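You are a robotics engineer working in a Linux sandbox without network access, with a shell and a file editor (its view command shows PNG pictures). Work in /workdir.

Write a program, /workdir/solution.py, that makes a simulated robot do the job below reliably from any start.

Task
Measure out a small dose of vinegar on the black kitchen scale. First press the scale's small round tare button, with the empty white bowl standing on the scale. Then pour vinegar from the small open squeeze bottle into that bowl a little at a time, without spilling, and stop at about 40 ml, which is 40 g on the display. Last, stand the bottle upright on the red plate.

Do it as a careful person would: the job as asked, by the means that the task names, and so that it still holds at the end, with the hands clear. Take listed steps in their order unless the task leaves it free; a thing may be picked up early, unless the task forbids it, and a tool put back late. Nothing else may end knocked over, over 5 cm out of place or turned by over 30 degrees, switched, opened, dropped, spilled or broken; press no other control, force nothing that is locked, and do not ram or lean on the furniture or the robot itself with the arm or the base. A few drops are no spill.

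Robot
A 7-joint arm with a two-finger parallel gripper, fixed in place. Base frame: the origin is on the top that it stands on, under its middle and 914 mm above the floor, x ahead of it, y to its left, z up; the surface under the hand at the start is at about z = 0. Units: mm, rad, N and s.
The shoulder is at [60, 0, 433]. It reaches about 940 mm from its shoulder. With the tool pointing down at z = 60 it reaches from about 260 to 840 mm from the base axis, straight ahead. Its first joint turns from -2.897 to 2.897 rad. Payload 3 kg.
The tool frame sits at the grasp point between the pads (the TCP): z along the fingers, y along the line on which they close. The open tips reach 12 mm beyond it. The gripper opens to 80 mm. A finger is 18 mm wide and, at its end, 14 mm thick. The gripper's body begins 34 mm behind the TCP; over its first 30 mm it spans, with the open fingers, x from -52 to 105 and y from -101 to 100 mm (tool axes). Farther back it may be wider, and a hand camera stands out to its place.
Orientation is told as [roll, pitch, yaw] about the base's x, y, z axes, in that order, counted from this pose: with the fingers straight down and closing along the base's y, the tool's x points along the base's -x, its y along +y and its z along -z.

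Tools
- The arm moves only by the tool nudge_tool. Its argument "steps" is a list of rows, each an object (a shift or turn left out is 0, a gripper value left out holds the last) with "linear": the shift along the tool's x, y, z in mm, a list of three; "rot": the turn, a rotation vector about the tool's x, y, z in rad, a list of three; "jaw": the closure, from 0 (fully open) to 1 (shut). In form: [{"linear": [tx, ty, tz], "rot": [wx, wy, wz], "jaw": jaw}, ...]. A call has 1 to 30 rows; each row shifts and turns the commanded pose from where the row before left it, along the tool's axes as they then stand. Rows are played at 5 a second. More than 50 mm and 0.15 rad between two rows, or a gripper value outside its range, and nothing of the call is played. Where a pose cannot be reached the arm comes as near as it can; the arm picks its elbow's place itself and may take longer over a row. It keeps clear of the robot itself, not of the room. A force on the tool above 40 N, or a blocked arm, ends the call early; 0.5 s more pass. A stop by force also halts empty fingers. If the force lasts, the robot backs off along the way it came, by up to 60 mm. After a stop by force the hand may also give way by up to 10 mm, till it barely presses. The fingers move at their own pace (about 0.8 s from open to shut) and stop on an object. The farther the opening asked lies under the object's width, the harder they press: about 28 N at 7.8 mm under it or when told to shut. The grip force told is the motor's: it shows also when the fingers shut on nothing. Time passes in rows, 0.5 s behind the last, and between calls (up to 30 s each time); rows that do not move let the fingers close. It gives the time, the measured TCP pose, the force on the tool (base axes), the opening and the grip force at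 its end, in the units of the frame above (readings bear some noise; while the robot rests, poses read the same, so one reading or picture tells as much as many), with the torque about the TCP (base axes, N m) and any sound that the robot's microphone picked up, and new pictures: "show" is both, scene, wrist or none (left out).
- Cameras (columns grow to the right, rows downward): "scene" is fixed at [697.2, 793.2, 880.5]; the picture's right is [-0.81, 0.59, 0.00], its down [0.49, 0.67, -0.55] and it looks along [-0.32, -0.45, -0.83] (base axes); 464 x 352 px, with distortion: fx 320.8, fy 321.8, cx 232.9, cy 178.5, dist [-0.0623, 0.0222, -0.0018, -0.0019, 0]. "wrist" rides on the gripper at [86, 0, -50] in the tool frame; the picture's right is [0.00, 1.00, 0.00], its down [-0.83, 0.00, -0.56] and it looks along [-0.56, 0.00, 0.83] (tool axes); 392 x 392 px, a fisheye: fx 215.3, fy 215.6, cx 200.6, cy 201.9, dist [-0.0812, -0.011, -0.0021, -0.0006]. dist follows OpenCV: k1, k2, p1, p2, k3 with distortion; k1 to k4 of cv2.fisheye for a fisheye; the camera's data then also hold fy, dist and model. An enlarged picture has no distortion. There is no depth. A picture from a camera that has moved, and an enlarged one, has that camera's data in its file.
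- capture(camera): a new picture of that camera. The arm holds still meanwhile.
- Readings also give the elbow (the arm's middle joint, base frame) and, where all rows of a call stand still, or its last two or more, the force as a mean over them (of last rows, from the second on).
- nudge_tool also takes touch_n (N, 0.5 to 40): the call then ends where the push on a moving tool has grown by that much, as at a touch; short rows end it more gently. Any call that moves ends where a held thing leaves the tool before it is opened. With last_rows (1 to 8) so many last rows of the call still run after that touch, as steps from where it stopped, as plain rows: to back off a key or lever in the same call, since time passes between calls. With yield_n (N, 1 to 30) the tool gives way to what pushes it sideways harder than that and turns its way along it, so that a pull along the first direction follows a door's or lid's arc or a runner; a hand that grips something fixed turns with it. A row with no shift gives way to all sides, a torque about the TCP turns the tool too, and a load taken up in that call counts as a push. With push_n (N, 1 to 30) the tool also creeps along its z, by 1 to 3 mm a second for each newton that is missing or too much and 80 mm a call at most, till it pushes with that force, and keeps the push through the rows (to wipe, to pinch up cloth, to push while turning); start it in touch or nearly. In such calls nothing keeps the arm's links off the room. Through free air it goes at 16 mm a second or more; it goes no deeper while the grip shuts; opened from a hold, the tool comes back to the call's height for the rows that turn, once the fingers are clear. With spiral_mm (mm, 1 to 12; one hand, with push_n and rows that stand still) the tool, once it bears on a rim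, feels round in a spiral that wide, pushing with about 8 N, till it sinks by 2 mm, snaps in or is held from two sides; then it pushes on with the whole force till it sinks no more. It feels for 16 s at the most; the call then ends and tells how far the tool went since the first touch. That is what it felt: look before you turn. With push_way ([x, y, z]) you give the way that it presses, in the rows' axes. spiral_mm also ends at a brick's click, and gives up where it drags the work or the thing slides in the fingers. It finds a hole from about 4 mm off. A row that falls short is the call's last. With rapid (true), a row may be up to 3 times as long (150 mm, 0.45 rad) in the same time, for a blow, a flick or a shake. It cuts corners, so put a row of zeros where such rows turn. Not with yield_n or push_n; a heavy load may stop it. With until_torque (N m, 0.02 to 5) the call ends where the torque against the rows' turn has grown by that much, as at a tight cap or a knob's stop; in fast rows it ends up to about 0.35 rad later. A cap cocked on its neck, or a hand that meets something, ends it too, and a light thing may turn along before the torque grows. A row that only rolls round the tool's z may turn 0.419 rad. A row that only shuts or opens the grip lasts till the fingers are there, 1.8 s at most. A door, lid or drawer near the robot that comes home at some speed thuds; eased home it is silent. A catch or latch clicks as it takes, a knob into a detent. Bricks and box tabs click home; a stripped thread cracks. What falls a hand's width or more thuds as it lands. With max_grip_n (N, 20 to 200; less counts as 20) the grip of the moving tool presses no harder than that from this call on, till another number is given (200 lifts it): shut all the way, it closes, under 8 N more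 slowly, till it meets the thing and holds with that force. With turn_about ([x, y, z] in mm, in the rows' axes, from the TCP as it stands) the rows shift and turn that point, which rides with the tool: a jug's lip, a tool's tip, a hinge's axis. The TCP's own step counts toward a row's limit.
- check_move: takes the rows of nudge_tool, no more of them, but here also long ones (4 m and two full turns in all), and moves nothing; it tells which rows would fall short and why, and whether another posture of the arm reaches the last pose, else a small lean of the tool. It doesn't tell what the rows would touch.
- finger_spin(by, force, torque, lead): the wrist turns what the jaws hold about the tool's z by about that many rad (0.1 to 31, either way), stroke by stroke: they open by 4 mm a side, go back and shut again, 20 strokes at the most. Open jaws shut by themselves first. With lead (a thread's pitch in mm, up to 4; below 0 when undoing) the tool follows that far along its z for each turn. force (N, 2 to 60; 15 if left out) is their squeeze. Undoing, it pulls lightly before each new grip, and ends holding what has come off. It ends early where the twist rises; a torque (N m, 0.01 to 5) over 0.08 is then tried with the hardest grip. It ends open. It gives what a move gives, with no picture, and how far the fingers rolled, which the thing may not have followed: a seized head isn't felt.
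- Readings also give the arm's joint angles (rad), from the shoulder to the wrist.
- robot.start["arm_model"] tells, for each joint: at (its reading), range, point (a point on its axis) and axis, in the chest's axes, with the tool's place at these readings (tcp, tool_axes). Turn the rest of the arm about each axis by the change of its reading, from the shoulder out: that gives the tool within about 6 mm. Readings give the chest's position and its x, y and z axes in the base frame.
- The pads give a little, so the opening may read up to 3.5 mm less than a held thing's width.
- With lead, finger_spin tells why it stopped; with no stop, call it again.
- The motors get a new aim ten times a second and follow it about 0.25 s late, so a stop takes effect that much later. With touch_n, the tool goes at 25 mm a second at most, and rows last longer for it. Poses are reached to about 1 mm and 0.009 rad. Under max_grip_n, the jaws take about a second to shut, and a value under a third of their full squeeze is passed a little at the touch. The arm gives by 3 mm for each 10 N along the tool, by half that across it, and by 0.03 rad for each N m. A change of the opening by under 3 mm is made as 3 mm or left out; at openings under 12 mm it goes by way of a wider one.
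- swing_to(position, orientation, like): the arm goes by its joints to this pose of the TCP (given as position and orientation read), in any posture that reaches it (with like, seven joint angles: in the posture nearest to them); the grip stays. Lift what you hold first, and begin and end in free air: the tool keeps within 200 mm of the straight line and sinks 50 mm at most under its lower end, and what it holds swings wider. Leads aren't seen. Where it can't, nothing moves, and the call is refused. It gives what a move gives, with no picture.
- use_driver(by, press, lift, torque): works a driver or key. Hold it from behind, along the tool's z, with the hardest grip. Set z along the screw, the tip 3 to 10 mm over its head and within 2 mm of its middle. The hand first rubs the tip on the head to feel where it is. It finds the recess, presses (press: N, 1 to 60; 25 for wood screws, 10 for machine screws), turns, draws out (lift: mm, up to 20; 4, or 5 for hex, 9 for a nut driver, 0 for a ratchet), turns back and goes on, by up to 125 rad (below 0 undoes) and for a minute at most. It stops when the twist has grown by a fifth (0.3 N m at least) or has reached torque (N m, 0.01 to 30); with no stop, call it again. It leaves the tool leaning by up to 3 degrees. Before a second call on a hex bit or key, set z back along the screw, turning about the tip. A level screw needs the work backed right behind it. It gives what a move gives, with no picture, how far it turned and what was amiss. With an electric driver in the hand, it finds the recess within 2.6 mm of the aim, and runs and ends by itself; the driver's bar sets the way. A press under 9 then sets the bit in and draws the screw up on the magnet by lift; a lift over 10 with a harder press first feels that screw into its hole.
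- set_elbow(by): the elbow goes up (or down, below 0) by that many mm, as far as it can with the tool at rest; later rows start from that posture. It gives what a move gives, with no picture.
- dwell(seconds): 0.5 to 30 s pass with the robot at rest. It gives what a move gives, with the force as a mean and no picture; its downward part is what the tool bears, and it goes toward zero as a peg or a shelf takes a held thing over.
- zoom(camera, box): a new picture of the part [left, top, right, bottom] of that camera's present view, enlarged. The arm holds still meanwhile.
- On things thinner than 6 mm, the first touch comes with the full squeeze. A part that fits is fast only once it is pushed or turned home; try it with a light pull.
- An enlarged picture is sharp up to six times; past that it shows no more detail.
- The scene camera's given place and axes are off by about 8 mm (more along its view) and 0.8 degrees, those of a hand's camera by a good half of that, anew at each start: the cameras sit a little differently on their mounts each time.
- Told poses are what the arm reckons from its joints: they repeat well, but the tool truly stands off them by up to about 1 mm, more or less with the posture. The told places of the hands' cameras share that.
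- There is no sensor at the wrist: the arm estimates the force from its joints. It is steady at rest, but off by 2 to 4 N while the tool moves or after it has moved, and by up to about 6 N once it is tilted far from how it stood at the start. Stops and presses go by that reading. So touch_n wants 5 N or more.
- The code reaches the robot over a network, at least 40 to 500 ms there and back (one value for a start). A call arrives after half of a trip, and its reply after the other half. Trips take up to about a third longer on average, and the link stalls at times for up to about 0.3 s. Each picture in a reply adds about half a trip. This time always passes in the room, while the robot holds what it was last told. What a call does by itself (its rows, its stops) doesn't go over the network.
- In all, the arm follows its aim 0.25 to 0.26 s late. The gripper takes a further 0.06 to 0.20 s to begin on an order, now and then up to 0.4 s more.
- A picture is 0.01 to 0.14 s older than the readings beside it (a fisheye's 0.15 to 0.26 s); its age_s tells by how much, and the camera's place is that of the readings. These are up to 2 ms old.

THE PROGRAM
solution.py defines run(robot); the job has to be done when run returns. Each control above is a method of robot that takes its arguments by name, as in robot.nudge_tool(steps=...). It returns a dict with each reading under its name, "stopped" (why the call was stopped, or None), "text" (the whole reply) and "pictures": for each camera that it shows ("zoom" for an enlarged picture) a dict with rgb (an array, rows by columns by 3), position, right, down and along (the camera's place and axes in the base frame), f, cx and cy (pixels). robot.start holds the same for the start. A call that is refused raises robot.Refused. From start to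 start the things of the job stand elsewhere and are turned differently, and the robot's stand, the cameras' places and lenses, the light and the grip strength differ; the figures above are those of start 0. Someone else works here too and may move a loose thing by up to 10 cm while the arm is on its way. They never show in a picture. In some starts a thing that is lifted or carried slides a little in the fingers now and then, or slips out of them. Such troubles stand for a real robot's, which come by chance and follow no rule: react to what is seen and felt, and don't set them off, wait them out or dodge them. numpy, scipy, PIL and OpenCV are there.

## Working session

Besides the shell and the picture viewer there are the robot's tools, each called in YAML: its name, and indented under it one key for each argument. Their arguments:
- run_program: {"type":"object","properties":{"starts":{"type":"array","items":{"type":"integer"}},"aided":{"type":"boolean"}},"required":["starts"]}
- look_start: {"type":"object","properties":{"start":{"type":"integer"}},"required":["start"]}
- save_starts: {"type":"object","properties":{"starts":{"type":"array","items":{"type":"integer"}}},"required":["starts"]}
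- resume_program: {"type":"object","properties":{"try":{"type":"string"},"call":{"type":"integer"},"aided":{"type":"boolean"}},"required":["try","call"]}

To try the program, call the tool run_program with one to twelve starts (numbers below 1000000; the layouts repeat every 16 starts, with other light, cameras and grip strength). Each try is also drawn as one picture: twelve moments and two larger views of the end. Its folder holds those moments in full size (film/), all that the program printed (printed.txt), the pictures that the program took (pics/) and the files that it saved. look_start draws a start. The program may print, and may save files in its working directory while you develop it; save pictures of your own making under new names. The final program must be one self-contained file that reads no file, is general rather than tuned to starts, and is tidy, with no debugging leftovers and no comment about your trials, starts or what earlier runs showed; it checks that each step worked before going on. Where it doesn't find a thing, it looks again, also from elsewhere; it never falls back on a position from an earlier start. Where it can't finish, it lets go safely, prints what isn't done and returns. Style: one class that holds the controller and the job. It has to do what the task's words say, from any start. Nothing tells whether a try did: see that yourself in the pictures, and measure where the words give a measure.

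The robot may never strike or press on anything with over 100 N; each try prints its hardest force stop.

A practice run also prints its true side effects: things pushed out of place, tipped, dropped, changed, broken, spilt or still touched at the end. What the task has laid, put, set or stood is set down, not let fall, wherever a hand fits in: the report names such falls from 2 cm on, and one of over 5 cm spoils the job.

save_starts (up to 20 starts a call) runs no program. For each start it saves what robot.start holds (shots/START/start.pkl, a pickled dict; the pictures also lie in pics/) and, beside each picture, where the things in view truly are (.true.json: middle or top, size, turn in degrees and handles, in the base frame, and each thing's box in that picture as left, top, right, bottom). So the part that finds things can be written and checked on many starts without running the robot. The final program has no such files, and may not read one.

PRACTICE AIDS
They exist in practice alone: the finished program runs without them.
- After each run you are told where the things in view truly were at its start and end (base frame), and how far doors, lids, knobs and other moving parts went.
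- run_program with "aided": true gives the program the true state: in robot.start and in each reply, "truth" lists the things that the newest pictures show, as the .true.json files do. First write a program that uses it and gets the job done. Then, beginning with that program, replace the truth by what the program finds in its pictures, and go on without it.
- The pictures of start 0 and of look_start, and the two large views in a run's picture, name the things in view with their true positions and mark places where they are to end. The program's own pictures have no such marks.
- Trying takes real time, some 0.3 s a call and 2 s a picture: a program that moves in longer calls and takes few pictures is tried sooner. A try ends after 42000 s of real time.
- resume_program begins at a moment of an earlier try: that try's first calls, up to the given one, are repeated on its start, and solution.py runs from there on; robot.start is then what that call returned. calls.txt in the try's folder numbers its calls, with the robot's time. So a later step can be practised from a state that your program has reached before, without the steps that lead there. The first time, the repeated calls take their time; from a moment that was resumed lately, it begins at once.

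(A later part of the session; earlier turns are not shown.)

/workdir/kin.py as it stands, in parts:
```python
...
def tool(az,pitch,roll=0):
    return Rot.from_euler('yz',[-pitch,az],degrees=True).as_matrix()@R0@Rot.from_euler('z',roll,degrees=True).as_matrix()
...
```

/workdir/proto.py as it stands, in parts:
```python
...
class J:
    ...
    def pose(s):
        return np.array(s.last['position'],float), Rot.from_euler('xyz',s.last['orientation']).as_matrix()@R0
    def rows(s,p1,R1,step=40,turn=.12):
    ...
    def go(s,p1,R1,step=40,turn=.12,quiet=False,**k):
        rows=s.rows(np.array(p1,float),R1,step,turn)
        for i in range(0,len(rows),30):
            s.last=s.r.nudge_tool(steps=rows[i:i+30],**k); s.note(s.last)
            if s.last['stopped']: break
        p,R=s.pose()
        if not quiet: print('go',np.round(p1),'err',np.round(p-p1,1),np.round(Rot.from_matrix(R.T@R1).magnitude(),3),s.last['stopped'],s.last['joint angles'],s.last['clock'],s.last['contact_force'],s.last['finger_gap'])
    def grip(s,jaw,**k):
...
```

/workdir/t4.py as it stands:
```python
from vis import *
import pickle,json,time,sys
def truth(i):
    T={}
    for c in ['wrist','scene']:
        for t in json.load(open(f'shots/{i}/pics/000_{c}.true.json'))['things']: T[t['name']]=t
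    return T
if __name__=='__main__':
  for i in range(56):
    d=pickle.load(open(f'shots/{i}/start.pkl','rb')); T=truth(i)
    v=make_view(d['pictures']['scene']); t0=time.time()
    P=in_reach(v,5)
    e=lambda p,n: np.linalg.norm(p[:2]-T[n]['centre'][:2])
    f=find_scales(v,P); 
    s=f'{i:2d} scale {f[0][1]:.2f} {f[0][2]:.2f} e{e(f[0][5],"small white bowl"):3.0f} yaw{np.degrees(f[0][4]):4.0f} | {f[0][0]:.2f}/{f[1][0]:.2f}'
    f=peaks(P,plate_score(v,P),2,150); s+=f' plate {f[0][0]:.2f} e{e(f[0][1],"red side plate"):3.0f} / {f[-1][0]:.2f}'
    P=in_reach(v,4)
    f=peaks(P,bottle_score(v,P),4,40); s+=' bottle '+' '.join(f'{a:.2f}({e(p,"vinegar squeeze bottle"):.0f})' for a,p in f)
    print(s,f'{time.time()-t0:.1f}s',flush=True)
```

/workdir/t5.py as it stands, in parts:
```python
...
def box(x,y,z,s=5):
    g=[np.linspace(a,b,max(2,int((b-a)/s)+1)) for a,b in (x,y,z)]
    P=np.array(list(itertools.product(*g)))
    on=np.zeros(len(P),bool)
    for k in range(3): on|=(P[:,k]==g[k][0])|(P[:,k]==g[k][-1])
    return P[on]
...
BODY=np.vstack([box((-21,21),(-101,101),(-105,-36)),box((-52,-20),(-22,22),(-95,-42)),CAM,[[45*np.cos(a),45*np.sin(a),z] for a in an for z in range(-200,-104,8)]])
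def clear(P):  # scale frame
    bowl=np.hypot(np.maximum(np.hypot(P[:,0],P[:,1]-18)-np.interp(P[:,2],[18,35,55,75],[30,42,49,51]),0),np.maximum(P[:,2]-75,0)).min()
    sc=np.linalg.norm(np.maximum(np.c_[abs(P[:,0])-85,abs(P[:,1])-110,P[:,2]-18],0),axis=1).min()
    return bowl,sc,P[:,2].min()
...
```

View /workdir/view/a.png

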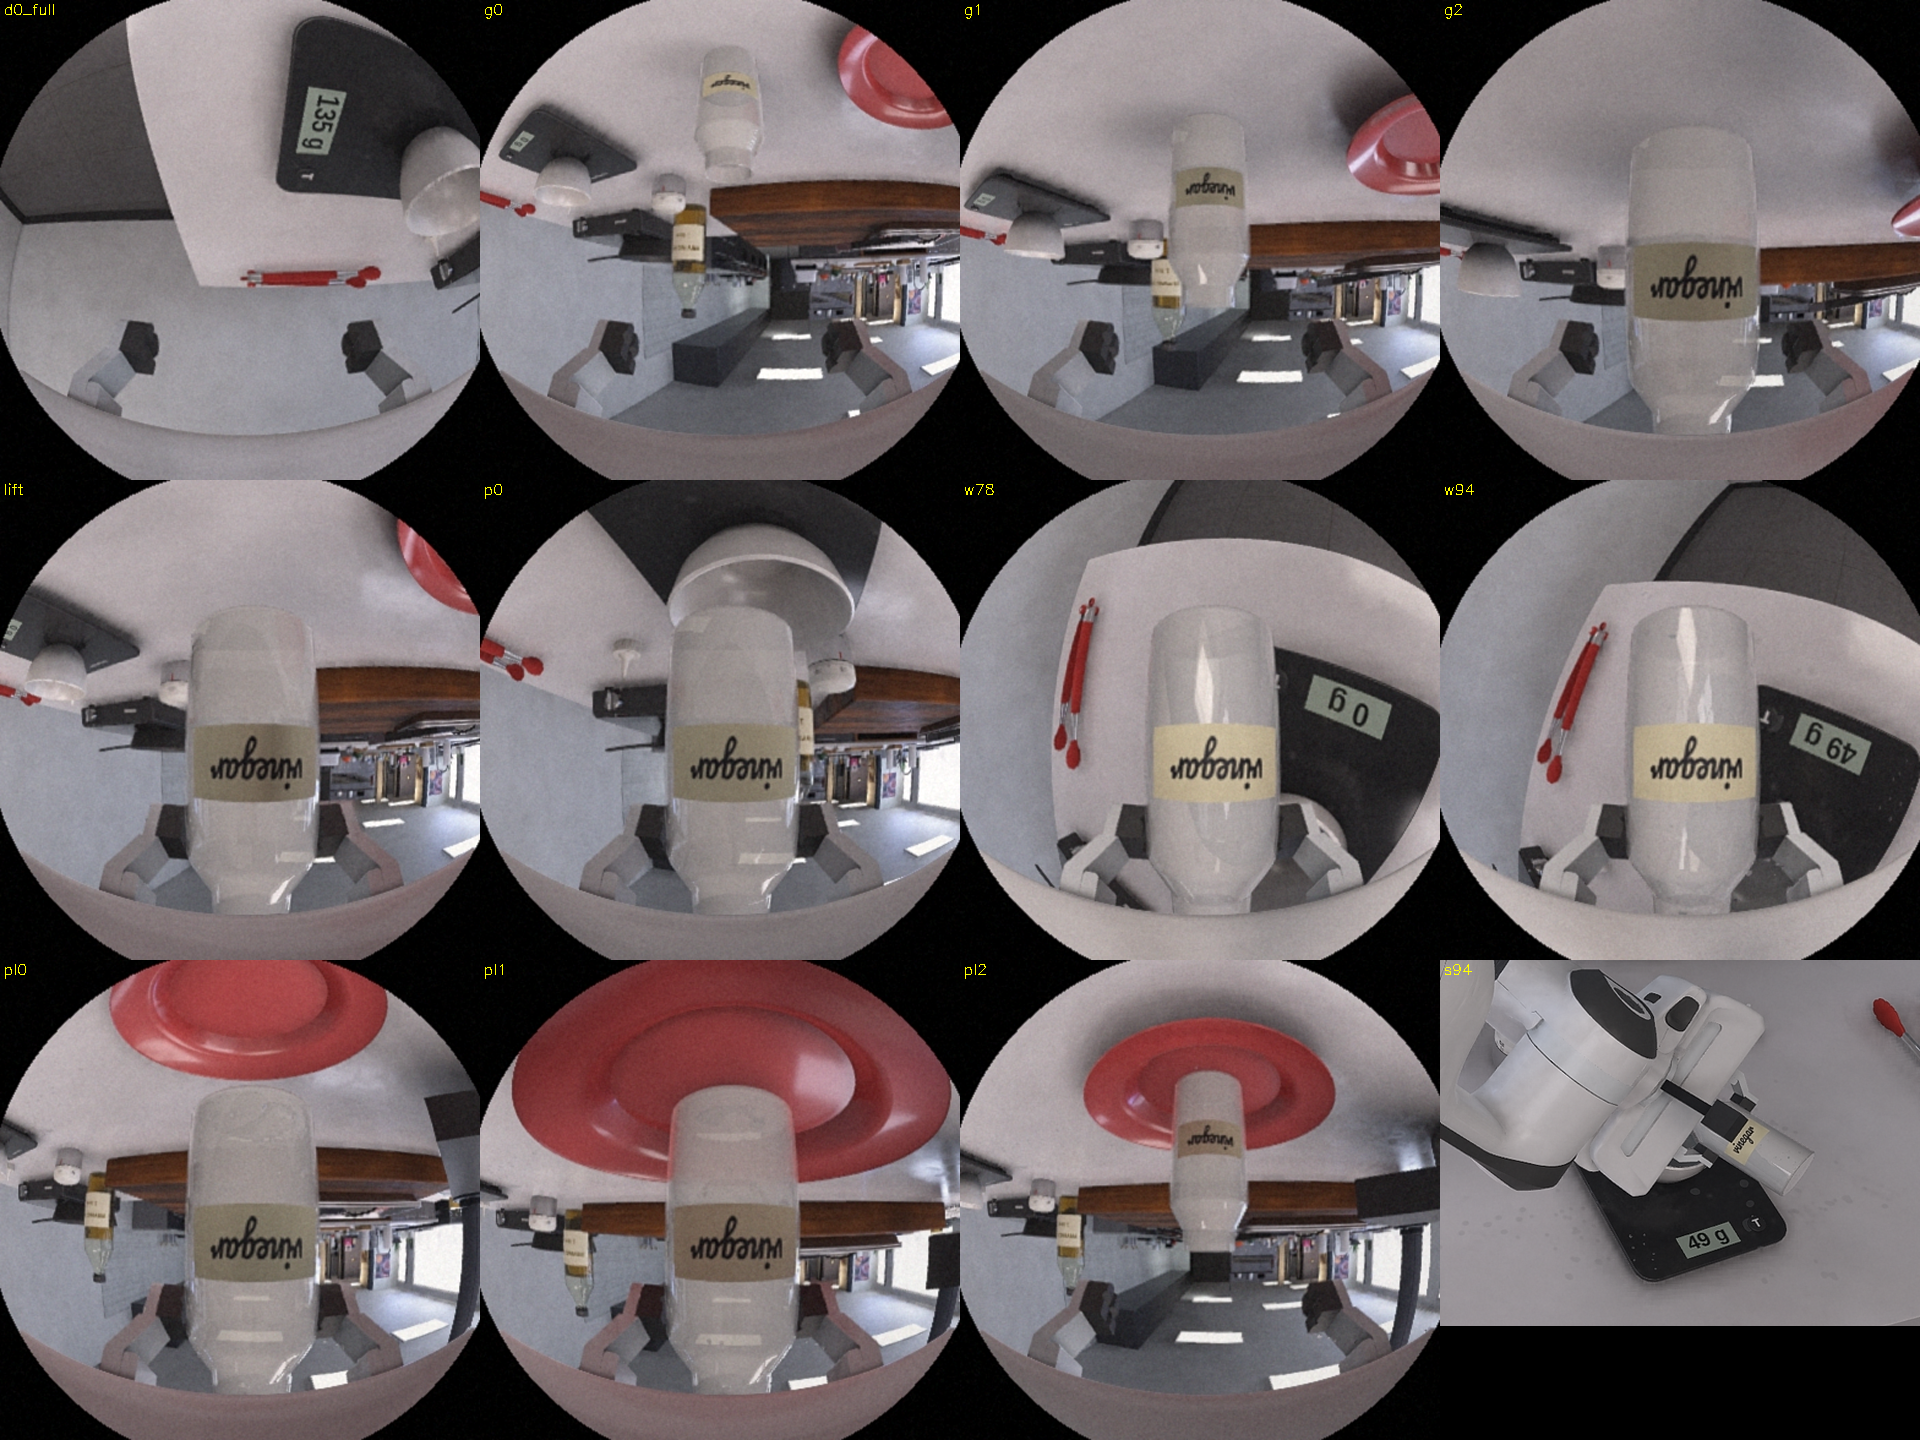

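```bash
cd /workdir && cat > t8.py <<'E'
import pickle,cv2,numpy as np
D={}
for v,ink in pickle.load(open('inks.pkl','rb')):
    ink=ink.astype(np.float32)
    n,lab,st,_=cv2.connectedComponentsWithStats((cv2.GaussianBlur(ink,(0,0),1)>.5).astype(np.uint8))
    G=sorted([tuple(s[:4]) for s in st[1:] if s[3]>40 and s[2]>15])
    assert len(G)==len(str(v))+1,(v,G)
    for c,(x,y,w,h) in zip(str(v)+'g',G):
        D.setdefault(c,[]).append((cv2.resize(ink[y:y+h,x:x+w],(7,10),interpolation=cv2.INTER_AREA),w,h))
    if v in(135,0,40) : print(v,G,G[0][0]+G[-1][0]+G[-1][2]-240)
T={c:np.mean([a for a,*_ in D[c]],0) for c in sorted(D)}
for c,t in T.items():
    s=''.join(str(int(round(x*9))) for x in np.clip(t/np.percentile(t,97),0,1).ravel())
    print(f'    "{c}": "{s}",',len(D[c]),np.mean([d[1:] for d in D[c]],0).round())
K=list(T); M=np.corrcoef([T[c].ravel() for c in K]); print(np.round(M,2))
print(min(np.corrcoef(a.ravel(),T[c].ravel())[0,1] for c in D for a,*_ in D[c]))
E
python3 t8.py | tail -30
cat > t9.py <<'E'
from t5 import *
from scipy.spatial.transform import Rotation as Ro
def ax(az,p,s): return tool(az,p,-s)
FT=np.array([[a,s*(40+c),12] for a in (-9,9) for c in (0,14) for s in (1,-1)])
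FING=np.vstack([box((-9,9),sorted((s*40,s*54)),(-36,12)) for s in (1,-1)])
def model(x,S):
    R=ax(*x); C=FT@R.T; w=np.exp(-(C[:,2]-C[:,2].min())/1.5); tip=w@C/w.sum(); tip[2]=C[:,2].min()
    p=np.array([55,-86,20])-tip
    P=p-210*R[:,2]-[0,0,4]; v=S-P; a=v@R[:,2]; pe=np.sqrt(v@v-a**2)
    reach=719.3-np.hypot(a,pe-88); W=P+88*(v-a*R[:,2])/pe; u=(S-W)/np.linalg.norm(S-W)
    return R,p,reach,BODY@R.T+p,FING@R.T+p,np.vstack([np.linspace(P,W,8),np.linspace(W,W+250*u,20)])
def db(Q,b):
    r=np.hypot(Q[:,0]-b[0],Q[:,1]-b[1])
    return np.minimum(np.hypot(np.maximum(r-25,0),np.maximum(Q[:,2]-95,0)),np.hypot(np.maximum(r-17,0),np.maximum(Q[:,2]-117,0))).min()
S=np.array([55-849*np.cos(np.radians(46-49)),-86-849*np.sin(np.radians(46-49)),433])
def cost(x,b):
    R,p,reach,B,F,A=model(x,S); c=clear(B)
    return -min(c[0],c[1],c[2]-2,clear(F)[0],1.5*reach+2,db(np.vstack([B,F]),b),db(A,b)-62)
if __name__=='__main__':
  for b in ((-160,-166),(-125,-140),(-90,-169),(-60,-165),(-20,-165),(-125,-80)):
    r=differential_evolution(cost,[(-90,70),(5,60),(60,215)],args=(b,),maxiter=30,popsize=12,seed=1,polish=False)
    print(b,r.x.round(),round(-r.fun,1))
  for x in ([-42,26,180],[-42,26,170],[-42,26,190],[43,50,123]):
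    R,p,reach,B,F,A=model(x,S); print(x,p.round(),round(reach),np.round(clear(B)),np.round(clear(F)))
E
python3 t9.py
```

```text
0 [(np.int32(61), np.int32(6), np.int32(41), np.int32(61)), (np.int32(134), np.int32(20), np.int32(43), np.int32(65))] -2
0 [(np.int32(61), np.int32(6), np.int32(41), np.int32(61)), (np.int32(133), np.int32(20), np.int32(44), np.int32(65))] -2
0 [(np.int32(61), np.int32(7), np.int32(41), np.int32(61)), (np.int32(133), np.int32(21), np.int32(44), np.int32(64))] -2
0 [(np.int32(61), np.int32(7), np.int32(41), np.int32(61)), (np.int32(133), np.int32(21), np.int32(44), np.int32(64))] -2
0 [(np.int32(61), np.int32(7), np.int32(41), np.int32(61)), (np.int32(133), np.int32(21), np.int32(44), np.int32(64))] -2
0 [(np.int32(61), np.int32(7), np.int32(41), np.int32(61)), (np.int32(133), np.int32(21), np.int32(44), np.int32(65))] -2
40 [(np.int32(35), np.int32(7), np.int32(47), np.int32(60)), (np.int32(85), np.int32(7), np.int32(42), np.int32(61)), (np.int32(158), np.int32(21), np.int32(43), np.int32(64))] -4
    "0": "0489840398589369302978910198991019999101998910198693039639858930489840", 16 [41. 61.]
    "1": "0389600698960073496000049600004960000496000049600004960044697448999998", 11 [40. 59.]
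    "2": "0589851598589568202980000397000289300399400498200398100089755558999998", 8 [42. 60.]
    "3": "0589850597589557103970000495004895100478830000298781019869857961589861", 11 [42. 60.]
    "4": "0004970001998000678800292870076087049108708755984899999800008700000870", 8 [47. 60.]
    "5": "4999994596444269200006945520799899345204980000199661029869758951689840", 18 [42. 60.]
    "6": "0278850199579459401427912310897998389514978910199693019829857960389861", 4 [42. 61.]
    "7": "8999999566669900004940002970000792000397000079300019810003970000496000", 1 [41. 59.]
    "8": "1589851597379579302975940495169896149746948910198891019969646961589851", 4 [42. 61.]
    "9": "0589830598589289103969900298893049839988980244297341039559758921689720", 3 [42. 61.]
    "g": "1698478596269989101999910089891019969515982899588012119859625951589851", 50 [43. 65.]
[[ 1.   -0.43  0.1   0.39  0.05  0.44  0.7  -0.24  0.62  0.71  0.67]
 [-0.43  1.    0.38  0.11 -0.13 -0.07 -0.21  0.28 -0.23 -0.17 -0.38]
 [ 0.1   0.38  1.    0.53 -0.15 -0.03  0.01  0.44  0.24  0.29  0.18]
 [ 0.39  0.11  0.53  1.    0.05  0.51  0.47  0.25  0.74  0.53  0.26]
 [ 0.05 -0.13 -0.15  0.05  1.   -0.08  0.13 -0.09  0.14 -0.1  -0.2 ]
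 [ 0.44 -0.07 -0.03  0.51 -0.08  1.    0.71 -0.08  0.57  0.48  0.33]
 [ 0.7  -0.21  0.01  0.47  0.13  0.71  1.   -0.2   0.75  0.52  0.41]
 [-0.24  0.28  0.44  0.25 -0.09 -0.08 -0.2   1.   -0.05 -0.02 -0.04]
 [ 0.62 -0.23  0.24  0.74  0.14  0.57  0.75 -0.05  1.    0.56  0.39]
 [ 0.71 -0.17  0.29  0.53 -0.1   0.48  0.52 -0.02  0.56  1.    0.72]
 [ 0.67 -0.38  0.18  0.26 -0.2   0.33  0.41 -0.04  0.39  0.72  1.  ]]
0.9904700537197719
(-160, -166) [-51.  29. 188.] 14.8
(-125, -140) [-52.  29. 188.] 14.9
(-90, -169) [-40.  25. 190.] 8.7
(-60, -165) [ 41.  49. 123.] 11.6
(-20, -165) [ 36.  53. 144.] 0.0
(-125, -80) [-51.  29. 188.] 14.8
[-42, 26, 180] [ 57. -88.  35.] -19 [ 0. 32. 50.] [40.  2. 20.]
[-42, 26, 170] [ 94. -58.  39.] -53 [ 0. 34. 52.] [46.  2. 20.]
[-42, 26, 190] [  32. -127.   39.] 5 [ 9. 34. 52.] [45.  2. 20.]
[43, 50, 123] [ 57. -54.  66.] 6 [13. 19. 16.] [15.  2. 20.]
```

```bash
cd /workdir && cat > t10.py <<'E'
from t9 import *
xs=np.arange(-260,61,20)
for x in ([-50,29,188],[42,50,123]):
    R,p,reach,B,F,A=model(x,S); print(x,p.round(),round(reach),np.round(clear(B)),np.round(clear(F)))
    print('     ',' '.join(f'{a:7d}' for a in xs))
    for y in range(100,-200,-25):
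        print(f'{y:5d}',' '.join('      .' if (a>-110 and y>-135) else f'{min(db(np.vstack([B,F]),(a,y)),99):3.0f}/{min(db(A,(a,y))-62,99):3.0f}' for a in xs))
E
python3 t10.py
```

```text
[-50, 29, 188] [  25. -122.   38.] 10 [13. 31. 49.] [43.  2. 20.]
         -260    -240    -220    -200    -180    -160    -140    -120    -100     -80     -60     -40     -20       0      20      40      60
  100  99/ 99  99/ 99  99/ 99  99/ 99  99/ 99  99/ 99  99/ 99  99/ 99       .       .       .       .       .       .       .       .       .
   75  99/ 99  99/ 99  99/ 99  99/ 95  99/ 92  99/ 88  99/ 85  99/ 84       .       .       .       .       .       .       .       .       .
   50  99/ 91  99/ 86  99/ 81  99/ 77  99/ 73  99/ 69  99/ 65  98/ 64       .       .       .       .       .       .       .       .       .
   25  99/ 76  99/ 71  99/ 66  99/ 61  99/ 56  99/ 51  96/ 47  83/ 46       .       .       .       .       .       .       .       .       .
    0  99/ 65  99/ 59  99/ 53  99/ 48  99/ 42  99/ 36  84/ 32  69/ 31       .       .       .       .       .       .       .       .       .
  -25  99/ 58  99/ 51  99/ 45  99/ 39  99/ 32  91/ 26  73/ 22  56/ 21       .       .       .       .       .       .       .       .       .
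  -50  99/ 54  99/ 47  99/ 41  99/ 34  99/ 28  83/ 21  64/ 19  44/ 18       .       .       .       .       .       .       .       .       .
  -75  99/ 54  99/ 47  99/ 41  99/ 34  94/ 27  79/ 21  61/ 18  41/ 18       .       .       .       .       .       .       .       .       .
 -100  99/ 58  99/ 51  99/ 45  98/ 38  81/ 32  66/ 25  50/ 21  36/ 21       .       .       .       .       .       .       .       .       .
 -125  99/ 66  99/ 60  99/ 53  92/ 47  74/ 41  56/ 35  37/ 31  21/ 30       .       .       .       .       .       .       .       .       .
 -150  99/ 77  99/ 72  99/ 66  90/ 60  71/ 54  52/ 49  34/ 45  15/ 44   0/ 46   0/ 51   0/ 58   0/ 64   0/ 71   0/ 77   0/ 84   0/ 92   0/ 99
 -175  99/ 92  99/ 87  99/ 81  94/ 76  75/ 71  56/ 66  37/ 62  19/ 61   2/ 63   0/ 68   0/ 74   0/ 81   0/ 88   0/ 94   0/ 99   4/ 99   0/ 99
[42, 50, 123] [ 57. -54.  66.] 7 [12. 19. 16.] [16.  2. 20.]
         -260    -240    -220    -200    -180    -160    -140    -120    -100     -80     -60     -40     -20       0      20      40      60
  100  99/ 99  99/ 99  99/ 99  99/ 99  99/ 99  99/ 99  99/ 99  99/ 99       .       .       .       .       .       .       .       .       .
   75  99/ 99  99/ 99  99/ 99  99/ 99  99/ 99  99/ 99  99/ 99  99/ 99       .       .       .       .       .       .       .       .       .
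   50  99/ 99  99/ 99  99/ 99  99/ 98  99/ 96  99/ 94  99/ 92  99/ 92       .       .       .       .       .       .       .       .       .
   25  99/ 88  99/ 84  99/ 81  99/ 78  99/ 75  99/ 72  99/ 70  99/ 70       .       .       .       .       .       .       .       .       .
    0  99/ 72  99/ 67  99/ 63  99/ 59  99/ 55  99/ 52  99/ 49  83/ 49       .       .       .       .       .       .       .       .       .
  -25  99/ 58  99/ 53  99/ 48  99/ 43  99/ 38  99/ 34  88/ 31  71/ 30       .       .       .       .       .       .       .       .       .
  -50  99/ 48  99/ 42  99/ 36  99/ 31  99/ 25  99/ 20  81/ 16  62/ 15       .       .       .       .       .       .       .       .       .
  -75  99/ 43  99/ 36  99/ 29  99/ 23  99/ 16  89/ 10  73/  7  56/  6       .       .       .       .       .       .       .       .       .
 -100  99/ 41  99/ 34  99/ 27  99/ 20  96/ 13  80/  7  64/  5  47/  5       .       .       .       .       .       .       .       .       .
 -125  99/ 44  99/ 36  99/ 29  99/ 22  90/ 15  74/  8  58/  5  42/  5       .       .       .       .       .       .       .       .       .
 -150  99/ 50  99/ 43  99/ 36  99/ 29  87/ 22  72/ 15  56/ 11  42/  9  28/ 10  15/ 11   3/ 14   0/ 18   0/ 23   0/ 31   0/ 42   0/ 55   0/ 71
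 -175  99/ 61  99/ 54  99/ 48  99/ 41  89/ 34  73/ 27  59/ 22  45/ 18  34/ 15  23/ 15  12/ 17   0/ 19   0/ 23   0/ 31   0/ 42   0/ 56   0/ 71
```

```bash
cd /workdir && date && cp solution.py proto_solution.py && cat > solution.py <<'E'
"""Tare the kitchen scale, pour 40 g of vinegar into its bowl, stand the bottle on the red plate.

Things are found by projecting their outlines into the pictures and looking for matching edges.
Lengths are in mm and angles in degrees; a thing's place is the point on the counter under it.
"""
import itertools
import re
from types import SimpleNamespace

import cv2
import numpy as np
from scipy.optimize import least_squares
from scipy.spatial.transform import Rotation

AHEAD, LEFT, UP = np.eye(3)
FINGERS_DOWN = np.diag([-1.0, 1.0, -1.0])
SHOULDER = np.array([60.0, 0.0, 0.0])
CAMERA_AT, CAMERA_AXIS = np.array([86.0, 0.0, -50.0]), np.array([-0.56, 0.0, 0.83])

BOTTLE_HEIGHTS, BOTTLE_RADII = [0.0, 86.0, 103.0, 116.5], [25.0, 25.0, 16.5, 16.5]
BOWL_RADIUS, BOWL_TOP = 50.0, 75.0
PLATE_RADIUS, PLATE_RIM, PLATE_FLOOR = 90.0, 28.0, 5.0
SCALE_SIZE, SCALE_TOP, DISPLAY_SIZE = (170.0, 220.0), 18.0, (60.0, 24.0)
# Offsets from the middle of the display, x along its text and y towards the bowl.
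TO_BODY, TO_BOWL, TO_BUTTON = np.array([[0.0, 88.0, 0.0], [0.0, 106.0, 0.0], [55.0, 2.0, 21.0]])

DOSE, PORTION, DOSE_TOLERANCE = 40, 10, 3
# A grip is the hand's pitch and the TCP's distance ahead of and above the upright bottle's foot.
GRIP = np.array([48.0, -3.0, 80.5])
GRIP_HEADINGS = (70, 85, 55, 100, 115, 40, -70, -100)
# Hand postures (heading from the display's text, pitch, spin) that reach the button past the bowl.
PRESS_POSTURES = ((-50, 29, 188), (42, 50, 123))
# Headings, from the display's text, of the pour and of the hand: the display stays in view.
POUR_HEADING, POUR_HAND_HEADING = 115, 78
DRY_TILT, FULL_TILT = 42.0, 114.0
CRUISE_HEIGHT = 200.0

# The display's typeface: 10 rows of 7 ink levels for each character.
GLYPHS = {
    "0": "0489840398589369302978910198991019999101998910198693039639858930489840",
    "1": "0389600698960073496000049600004960000496000049600004960044697448999998",
    "2": "0589851598589568202980000397000289300399400498200398100089755558999998",
    "3": "0589850597589557103970000495004895100478830000298781019869857961589861",
    "4": "0004970001998000678800292870076087049108708755984899999800008700000870",
    "5": "4999994596444269200006945520799899345204980000199661029869758951689840",
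    "6": "0278850199579459401427912310897998389514978910199693019829857960389861",
    "7": "8999999566669900004940002970000792000397000079300019810003970000496000",
    "8": "1589851597379579302975940495169896149746948910198891019969646961589851",
    "9": "0589830598589289103969900298893049839988980244297341039559758921689720",
    "g": "1698478596269989101999910089891019969515982899588012119859625951589851",
}


# Geometry

def heading(angle):
    angle = np.radians(angle)
    return np.stack([np.cos(angle), np.sin(angle), np.zeros_like(angle)], -1)


def turn(vector):
    return Rotation.from_rotvec(np.radians(vector)).as_matrix()


def bearing(point):
    x, y = (point - SHOULDER)[:2]
    return np.degrees(np.arctan2(y, x))


def apart(points, place):
    return np.linalg.norm((points - place)[..., :2], axis=-1)


def hand_axes(direction, pitch, spin=0.0):
    """Tool axes with the fingers pitched from straight down towards a heading."""
    return turn(direction * UP) @ turn(-pitch * LEFT) @ turn(spin * UP) @ FINGERS_DOWN


def pose_numbers(position, axes):
    """Position, roll, pitch and yaw, the yaw unwrapped to lie within the last joint's range."""
    roll, pitch, yaw = Rotation.from_matrix(axes @ FINGERS_DOWN).as_euler("xyz", degrees=True)
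    lowest = bearing(position) - 135
    return np.r_[position, roll, pitch, lowest + (yaw - lowest) % 360]


def rows_through(poses, stride, swing):
    """Rows for nudge_tool that run through the poses, easing in and out of the whole path."""
    knots = np.array([pose_numbers(*pose) for pose in poses])
    legs = np.diff(knots, axis=0)
    efforts = np.maximum(np.linalg.norm(legs[:, :3], axis=1) / stride, abs(legs[:, 3:]).sum(1) / swing)
    marks = np.r_[0, np.cumsum(efforts + 1e-6)]
    progress = (1 - np.cos(np.linspace(0, np.pi, int(marks[-1] * np.pi / 2) + 2))) / 2 * marks[-1]
    path = np.array([np.interp(progress, marks, column) for column in knots.T]).T
    axes = Rotation.from_euler("xyz", path[:, 3:], degrees=True) * Rotation.from_matrix(FINGERS_DOWN)
    shifts = axes[:-1].inv().apply(np.diff(path[:, :3], axis=0))
    turns = (axes[:-1].inv() * axes[1:]).as_rotvec()
    return [{"linear": shift.tolist(), "rot": rot.tolist()} for shift, rot in zip(shifts, turns)]


def block(*spans):
    return np.array(list(itertools.product(*(np.linspace(a, b, 2 + int(abs(b - a) / 6)) for a, b in spans))))


def hand_points(gap):
    """Points that fill the gripper's body, camera and fingers, in tool axes."""
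    fingers = [block((-9, 9), (side * gap / 2, side * (gap / 2 + 14)), (-36, 12)) for side in (1, -1)]
    return np.vstack([block((-21, 21), (-101, 101), (-60, -36)), block((-32, 32), (-101, 101), (-105, -60)),
                      block((-52, -21), (-22, 22), (-95, -42)), block((70, 102), (-14, 14), (-68, -34)), *fingers])


def grip_pose(foot, direction, grip, tipping=np.eye(3)):
    """The hand's pose when it holds the bottle with its foot at this point."""
    pitch, ahead, above = grip
    return foot + tipping @ (ahead * heading(direction) + above * UP), tipping @ hand_axes(direction, pitch)


def press_pose(button, axes):
    """The open hand's pose when its lowest fingertip rests on the button."""
    corners = np.array(list(itertools.product((-9, 9), (-54, -40, 40, 54), [12]))) @ axes.T
    lowest = corners[:, 2].min()
    tip = np.average(corners, axis=0, weights=np.exp((lowest - corners[:, 2]) / 1.5))
    return button - [tip[0], tip[1], lowest], axes


def pour_pose(bowl, yaw, tilt, grip):
    """The hand's pose with the bottle's lip over the bowl, as low as the bowl and scale allow."""
    way = heading(yaw + POUR_HEADING)
    tipping = turn(tilt * np.cross(UP, way))
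    foot = bowl - 12 * way - tipping @ (BOTTLE_RADII[-1] * way + BOTTLE_HEIGHTS[-1] * UP)
    position, axes = grip_pose(foot, yaw + POUR_HAND_HEADING, grip, tipping)
    wall = np.vstack([ring(np.interp(z, BOTTLE_HEIGHTS, BOTTLE_RADII), z)[0]
                      for z in np.linspace(0, BOTTLE_HEIGHTS[-1], 30)])
    points = np.vstack([wall @ tipping.T + foot, hand_points(50) @ axes.T + position])
    margin = np.interp(tilt, (45, 70), (26, 14))
    outside = np.maximum(apart(points, bowl) - BOWL_RADIUS, 0)
    floor = np.where(outside < margin, BOWL_TOP + np.sqrt(np.maximum(margin ** 2 - outside ** 2, 0)),
                     np.maximum(BOWL_TOP - 2 * (outside - margin), SCALE_TOP + margin))
    return position + (floor - points[:, 2]).max() * UP, axes


# Pictures

def make_view(picture, tool_axes=np.eye(3), mount=np.zeros(6)):
    """A picture with its camera's model; mount is the camera's shift and twist in tool axes."""
    axes = np.array([picture["right"], picture["down"], picture["along"]], float)
    return SimpleNamespace(
        picture=picture, rgb=picture["rgb"], fields={},
        eye=picture["position"] + tool_axes @ mount[:3], axes=axes @ turn(tool_axes @ mount[3:]).T,
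        focal=np.array([picture["f"], picture.get("fy", picture["f"])]),
        centre=np.array([picture["cx"], picture["cy"]]))


def project(view, points):
    x, y, z = np.moveaxis((points - view.eye) @ view.axes.T, -1, 0)
    lens = view.picture.get("dist")
    if view.picture.get("model") == "fisheye":
        off_axis = np.hypot(x, y) + 1e-9
        angle = np.arctan2(off_axis, z)
        gain = angle * np.polyval([*lens[::-1], 1], angle ** 2) / off_axis
        a, b, seen = x * gain, y * gain, angle < 1.05
    else:
        a, b, seen = x / np.maximum(z, 1), y / np.maximum(z, 1), z > 1
        if lens is not None:
            k1, k2, p1, p2, k3 = lens
            r2 = a * a + b * b
            gain, seen = np.polyval([k3, k2, k1, 1], r2), seen & (r2 < 1.5)
            a, b = (a * gain + 2 * p1 * a * b + p2 * (r2 + 2 * a * a),
                    b * gain + 2 * p2 * a * b + p1 * (r2 + 2 * b * b))
    return np.where(seen[..., None], np.stack([a, b], -1) * view.focal + view.centre, -999.0)


def in_view(view, points):
    pixels = project(view, points)
    return ((pixels > 0) & (pixels < view.rgb.shape[1::-1])).all(-1)


def sample(image, pixels):
    rows = pixels.astype(np.float32).reshape(-1, pixels.shape[-2], 2)
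    parts = [cv2.remap(image, rows[i:i + 30000], None, cv2.INTER_LINEAR) for i in range(0, len(rows), 30000)]
    return np.concatenate(parts).reshape(pixels.shape[:-1] + image.shape[2:])


def edge_field(view, blur):
    """The doubled angle of the edge at each pixel, as a vector that fades out in the grain."""
    if blur not in view.fields:
        image = cv2.GaussianBlur(np.sqrt(view.rgb.astype(np.float32)), (0, 0), 0.8 * blur)
        gx, gy = (cv2.Sobel(image, cv2.CV_32F, *order) for order in ((1, 0), (0, 1)))
        xx, yy, xy = (gx * gx).sum(2), (gy * gy).sum(2), (gx * gy).sum(2)
        grain = 6 * np.percentile(xx + yy, 40) + 1e-3
        field = np.dstack([xx - yy, 2 * xy]) / (xx + yy + grain)[..., None]
        view.fields[blur] = cv2.GaussianBlur(field.astype(np.float32), (0, 0), 0.6 * blur)
    return view.fields[blur]


def edge_support(view, points, tangents, step):
    """How well the picture's edges follow an outline, -1 to 1 a point; step is the slack in mm."""
    slack = step * view.focal[0] / np.linalg.norm(points.reshape(-1, 3).mean(0) - view.eye)
    pixels = project(view, points)
    tx, ty = np.moveaxis(project(view, points + tangents) - pixels, -1, 0)
    cos2, sin2 = np.moveaxis(sample(edge_field(view, max(1, round(0.5 * slack))), pixels), -1, 0)
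    return ((ty * ty - tx * tx) * cos2 - 2 * tx * ty * sin2) / (tx * tx + ty * ty + 1e-9)


def all_parts(support, cuts):
    """A score that is high only if every part of an outline is supported."""
    means = np.stack([part.mean(-1) for part in np.split(support, cuts, axis=-1)], -1)
    return np.exp(np.log(np.clip(means, 0, 1) + 0.15).mean(-1)) - 0.15


def ring(radius, height, angles=np.arange(0, 360, 11.25)):
    return radius * heading(angles) + height * UP, heading(angles + 90)


def rectangle(size, yaw, along=np.linspace(-0.4, 0.4, 8)):
    """Points and tangents on the four sides of a rectangle that lies on the scale's top."""
    sides = [(heading(yaw + 90 * k) * size[k % 2] / 2, heading(yaw + 90 * k + 90), size[1 - k % 2]) for k in range(4)]
    return (np.vstack([middle + np.outer(along, way) * length for middle, way, length in sides]) + SCALE_TOP * UP,
            np.vstack([np.tile(way, (len(along), 1)) for _, way, _ in sides]))


def bottle_outline(eyes):
    """Outlines of the upright bottle seen from each eye: flank and shoulder twice, foot, mouth."""
    facing = np.degrees(np.arctan2(eyes[:, 1:2], eyes[:, :1]))
    heights = np.r_[np.linspace(6, 82, 10), 90, 94.5, 99, 106, 110, 114]
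    radii = np.interp(heights, BOTTLE_HEIGHTS, BOTTLE_RADII)
    taper = radii - np.interp(heights + 1, BOTTLE_HEIGHTS, BOTTLE_RADII)
    cosine = (radii - taper * (eyes[:, 2:] - heights)) / (apart(eyes, 0)[:, None] + 1e-6)
    graze = np.degrees(np.arccos(np.clip(cosine, -1, 1)))
    parts = [(out * radii[:, None] + heights[:, None] * UP, UP - out * taper[:, None])
             for out in (heading(facing + graze), heading(facing - graze))]
    parts.append(ring(BOTTLE_RADII[0] - 0.5, 0.7, facing + np.linspace(-68, 68, 8)))
    parts.append(ring(BOTTLE_RADII[-1] - 0.3, BOTTLE_HEIGHTS[-1], facing + np.arange(0, 360, 26)))
    return [np.concatenate(group, 1) for group in zip(*parts)]


def bottle_score(view, feet, step):
    points, tangents = bottle_outline(view.eye - feet)
    return all_parts(edge_support(view, points + feet[:, None], tangents, step), [10, 16, 26, 32, 40])


def held_score(view, pose, grips, step):
    """Scores of grips by the held bottle's outline, whose neck the gripper hides."""
    position, axes = pose
    frames = axes @ FINGERS_DOWN @ turn(grips[:, :1] * LEFT)
    feet = position - frames[:, :, 0] * grips[:, 1:2] - frames[:, :, 2] * grips[:, 2:]
    outline = bottle_outline(np.einsum("ni,nij->nj", view.eye - feet, frames))
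    points, tangents = (part[:, np.r_[0:8, 16:24, 10:13, 26:29, 32:40]] @ frames.swapaxes(1, 2) for part in outline)
    return all_parts(edge_support(view, points + feet[:, None], tangents, step), [8, 16, 22])


def bowl_score(view, places, step):
    points, tangents = ring(BOWL_RADIUS, BOWL_TOP)
    return edge_support(view, points + places[:, None], tangents, step).mean(-1)


def plate_score(view, places, step):
    """Red just inside the rim and not just outside it."""
    r, g, b = np.moveaxis(cv2.GaussianBlur(view.rgb.astype(np.float32), (0, 0), 0.7), -1, 0)
    red = np.clip(5 * (r - 1.8 * g + 0.8 * b) / (r + 30) - 0.6, 0, 1)
    band = 2 + 1.5 * step
    inside, outside = (sample(red, project(view, ring(PLATE_RADIUS + d, PLATE_RIM)[0] + places[:, None])).mean(-1)
                       for d in (-band, band))
    return inside - outside


def lattice(centre, reach, step):
    ticks = (c + s * np.arange(-round(r / s), round(r / s) + 1)
             for c, r, s in np.broadcast(centre, reach, step))
    return np.stack(np.meshgrid(*ticks), -1).reshape(-1, 3)


def best_fit(score, centre, reach, step):
    """The best score and its place within reach of centre, found coarse to fine."""
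    for _ in range(2):
        trials = lattice(centre, reach, step)
        scores = score(trials, step)
        centre, reach, step = trials[scores.argmax()], np.minimum(reach, 1.5 * step), step / 4
    return scores.max(), centre


def fit_place(score, view, centre, reach, step):
    return best_fit(lambda places, slack: score(view, places, slack), centre, (reach, reach, 0), step)


def fit_rectangle(view, size, centre, yaw, reach, sweep, step):
    """The best score, middle and yaw of a rectangle on the scale's top."""
    points, tangents = rectangle(size, 0)
    lever = np.radians(max(size) / 2)

    def score(trials, slack):
        frames = turn(-trials[:, 2:] / lever * UP)
        places = trials[:, None] * [1, 1, 0]
        return all_parts(edge_support(view, points @ frames + places, tangents @ frames, slack), 4)

    best, (x, y, arc) = best_fit(score, (*centre[:2], yaw * lever), (reach, reach, sweep * lever), step)
    return best, np.array([x, y, 0.0]), arc / lever


def likely_places(score, view, count, least):
    """The best separate places within the arm's reach, best first."""
    places = lattice(SHOULDER, (900, 900, 0), 4)
    places = places[(abs(apart(places, SHOULDER) - 580) < 320) & in_view(view, places + 40 * UP)]
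    scores = np.concatenate([score(view, part, 4) for part in np.array_split(places, 12)])
    for _ in range(count):
        if scores.max() < least:
            return
        place = places[scores.argmax()]
        scores[apart(places, place) < 45] = 0
        yield place


def scales_in(view):
    """Guesses (score, bowl, yaw give or take half a turn) of a bowl that stands on the scale."""
    guesses = []
    for bowl in likely_places(bowl_score, view, 8, 0.4):
        body, _, yaw = fit_rectangle(view, SCALE_SIZE, bowl, 90, 42, 90, 6)
        guesses.append((body * bowl_score(view, bowl[None], 4)[0], bowl, yaw))
    return sorted((guess for guess in guesses if guess[0] > 0.25), key=lambda guess: -guess[0])


def grey(view):
    return view.rgb.astype(np.float32).mean(2)


def display_edges(view, middle, yaw):
    """Pixels of three points on each side of the display, refined to the drop in brightness."""
    points, tangents = rectangle(DISPLAY_SIZE, yaw, np.array([-0.3, 0, 0.3]))
    outward = np.cross(tangents, UP)
    across, along = np.linspace(-1.5, 1.5, 61), np.linspace(-2.5, 2.5, 11)
    patches = (middle + points[:, None, None] + outward[:, None, None] * across[:, None]
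               + tangents[:, None, None] * along[:, None, None])
    profiles = sample(grey(view), project(view, patches)).mean(1)
    drop = np.maximum(-np.gradient(profiles, axis=1), 0) ** 4 + 1e-9
    return project(view, middle + points + outward * (drop @ across / drop.sum(1))[:, None])


def read_display(view, middle, yaw):
    """The grams shown, or None unless the whole centred text is legible."""
    x, y = np.arange(-28.5, 28.6, 0.25), np.arange(11.25, -11.3, -0.25)
    points = middle + SCALE_TOP * UP + x[None, :, None] * heading(yaw) + y[:, None, None] * heading(yaw + 90)
    face = cv2.GaussianBlur(sample(grey(view), project(view, points)), (0, 0), 1)
    ink = cv2.morphologyEx(face, cv2.MORPH_BLACKHAT, np.ones((25, 25), np.uint8))
    ink /= np.percentile(ink, 96) + 1e-6
    blobs = cv2.connectedComponentsWithStats((ink > 0.55).astype(np.uint8))[2][1:, :4].tolist()
    blobs = sorted(blob for blob in blobs if blob[2] > 15 and blob[3] > 40)
    text = ""
    for left, top, width, height in blobs:
        for cell in np.array_split(ink[top:top + height, left:left + width], max(1, round(width / 45)), axis=1):
            levels = cv2.resize(cell, (7, 10), interpolation=cv2.INTER_AREA).ravel()
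            match, character = max((np.corrcoef(levels, [int(level) for level in glyph])[0, 1], character)
                                   for character, glyph in GLYPHS.items())
            text += character if match > 0.85 else "?"
    if re.fullmatch(r"\d+g", text) and abs(blobs[0][0] + blobs[-1][0] + blobs[-1][2] - len(x)) < 20:
        return int(text[:-1])
    print("DBG unreadable", text, blobs)
    return None


class VinegarDoser:
    """Drives the arm through the job. A step that goes wrong raises RuntimeError and is tried anew."""

    def __init__(self, robot):
        self.robot = robot
        self.take(robot.start)
        self.aim = self.pose
        self.mount = np.zeros(6)
        self.first_pose = self.pose
        self.first_views = {camera: self.look(camera) for camera in ("scene", "wrist")}
        self.display = self.yaw = self.bowl = self.bottle = self.plate = None
        self.grip = self.picked_from = None
        self.tilt = 0.0

    def run(self):
        steps = [("tare the scale", self.tare), (f"pour {DOSE} g of vinegar", self.pour),
                 ("stand the bottle on the plate", self.stand_on_plate)]
        for index, (_, step) in enumerate(steps):
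            if not self.attempt(step, 4):
                self.attempt(self.put_back, 2)
                print("Not done:", "; ".join(name for name, _ in steps[index:]))
                return
        print("Done.")

    def attempt(self, step, tries):
        for _ in range(tries):
            try:
                step()
                return True
            except (RuntimeError, self.robot.Refused) as trouble:
                print("Trouble:", trouble)
                self.recover()
        return False

    def recover(self):
        """Stops any flow and lifts the hand clear."""
        try:
            if self.holding() and self.tilt:
                self.tilt_to(0)
            if not self.holding():
                self.grip, self.tilt = None, 0.0
                self.release()
        except (RuntimeError, self.robot.Refused) as trouble:
            print("Trouble:", trouble)

    # Moving

    def take(self, reply):
        self.readings = reply
        axes = Rotation.from_euler("xyz", reply["orientation"]).as_matrix() @ FINGERS_DOWN
        self.pose = np.array(reply["position"], float), axes

    def holding(self):
        return self.grip is not None and abs(self.readings["finger_gap"] - 2 * BOTTLE_RADII[0]) < 8

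    def move(self, *poses, stride=45, swing=8, touch=None):
        """Runs through the poses; with touch (N), it may end at a contact and tells whether it did."""
        rows = rows_through([self.aim, *poses], stride, swing)
        options = {"touch_n": touch} if touch else {}
        for first in range(0, len(rows), 30):
            self.take(self.robot.nudge_tool(steps=rows[first:first + 30], **options))
            if self.readings["stopped"]:
                break
        stopped = self.readings["stopped"]
        miss = np.linalg.norm(self.pose[0] - poses[-1][0])
        twist = np.degrees(Rotation.from_matrix(self.pose[1].T @ poses[-1][1]).magnitude())
        self.aim = self.pose if stopped or miss > 1.8 or twist > 1 else poses[-1]
        if stopped or miss > 1.8 or twist > 1: print("DBG move", poses[-1][0].round(), round(miss, 1), round(twist, 1), stopped, self.readings["joint angles"], self.readings["contact_force"])
        if self.grip is not None and not self.holding():
            raise RuntimeError("the bottle has left the fingers")
        if not (stopped and touch) and (miss > 10 or twist > 5):
            raise RuntimeError(f"the arm did not get there ({stopped or 'out of reach'})")
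        return bool(stopped)

    def route(self, pose):
        """Poses that rise, cross above the things on the counter and sink to the given one."""
        level = max(CRUISE_HEIGHT, min(self.aim[0][2], 320), pose[0][2])
        return [(np.r_[position[:2], level], axes) for position, axes in (self.aim, pose)] + [pose]

    def travel(self, pose):
        if np.linalg.norm(pose[0] - self.aim[0]) > 25 and min(pose[0][2], self.aim[0][2]) < CRUISE_HEIGHT:
            poses = self.route(pose)
        else:
            poses = [pose]
        self.move(*poses, stride=45 if self.grip is None else 30)

    def reaches(self, *poses):
        rows = rows_through([self.aim, *self.route(poses[0]), *poses[1:]], 200, 40)
        text = self.robot.check_move(steps=rows[:30])["text"]
        if "fall short" in text: print("DBG check", len(rows), text)
        return "fall short" not in text

    def set_jaw(self, jaw):
        self.take(self.robot.nudge_tool(steps=[{"jaw": jaw}] * 4, max_grip_n=30))

    def release(self):
        """Opens the fingers and draws them back and up."""
        self.grip = None
        self.set_jaw(0.0)
        position, axes = self.aim
        if position[2] < CRUISE_HEIGHT:
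            self.move((position - 80 * axes[:, 2], axes), stride=25)

    def wait(self, seconds):
        self.take(self.robot.dwell(seconds=seconds))

    # Looking

    def view_of(self, picture, camera):
        return make_view(picture, self.pose[1], self.mount) if camera == "wrist" else make_view(picture)

    def look(self, camera="wrist"):
        return self.view_of(self.robot.capture(camera=camera)["pictures"][camera], camera)

    def zoom(self, point, radius, camera="wrist"):
        """An enlarged view of the given radius round a point."""
        view = self.first_views[camera]
        if camera == "wrist":
            point = self.first_pose[0] + self.first_pose[1] @ self.pose[1].T @ (point - self.pose[0])
        size = np.array(view.rgb.shape[1::-1])
        half = np.clip(radius * view.focal[0] / np.linalg.norm(point - view.eye), 33, size.min() / 2)
        middle = np.clip(project(view, point), half, size - half)
        box = np.r_[middle - half, middle + half].astype(int).tolist()
        return self.view_of(self.robot.zoom(camera=camera, box=box)["pictures"]["zoom"], camera)

    def look_at(self, point, axes, distance):
        self.travel((point - axes @ (CAMERA_AT + distance * CAMERA_AXIS), axes))

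    def surveys(self):
        """Views from both cameras, first as the arm stands and then from places over the counter."""
        for direction in (None, 45, 5, 80, -35):
            if direction is not None:
                place = SHOULDER + 430 * heading(direction) + 250 * UP
                if self.grip is None:
                    self.travel((place + 90 * UP, hand_axes(direction, 0)))
                else:
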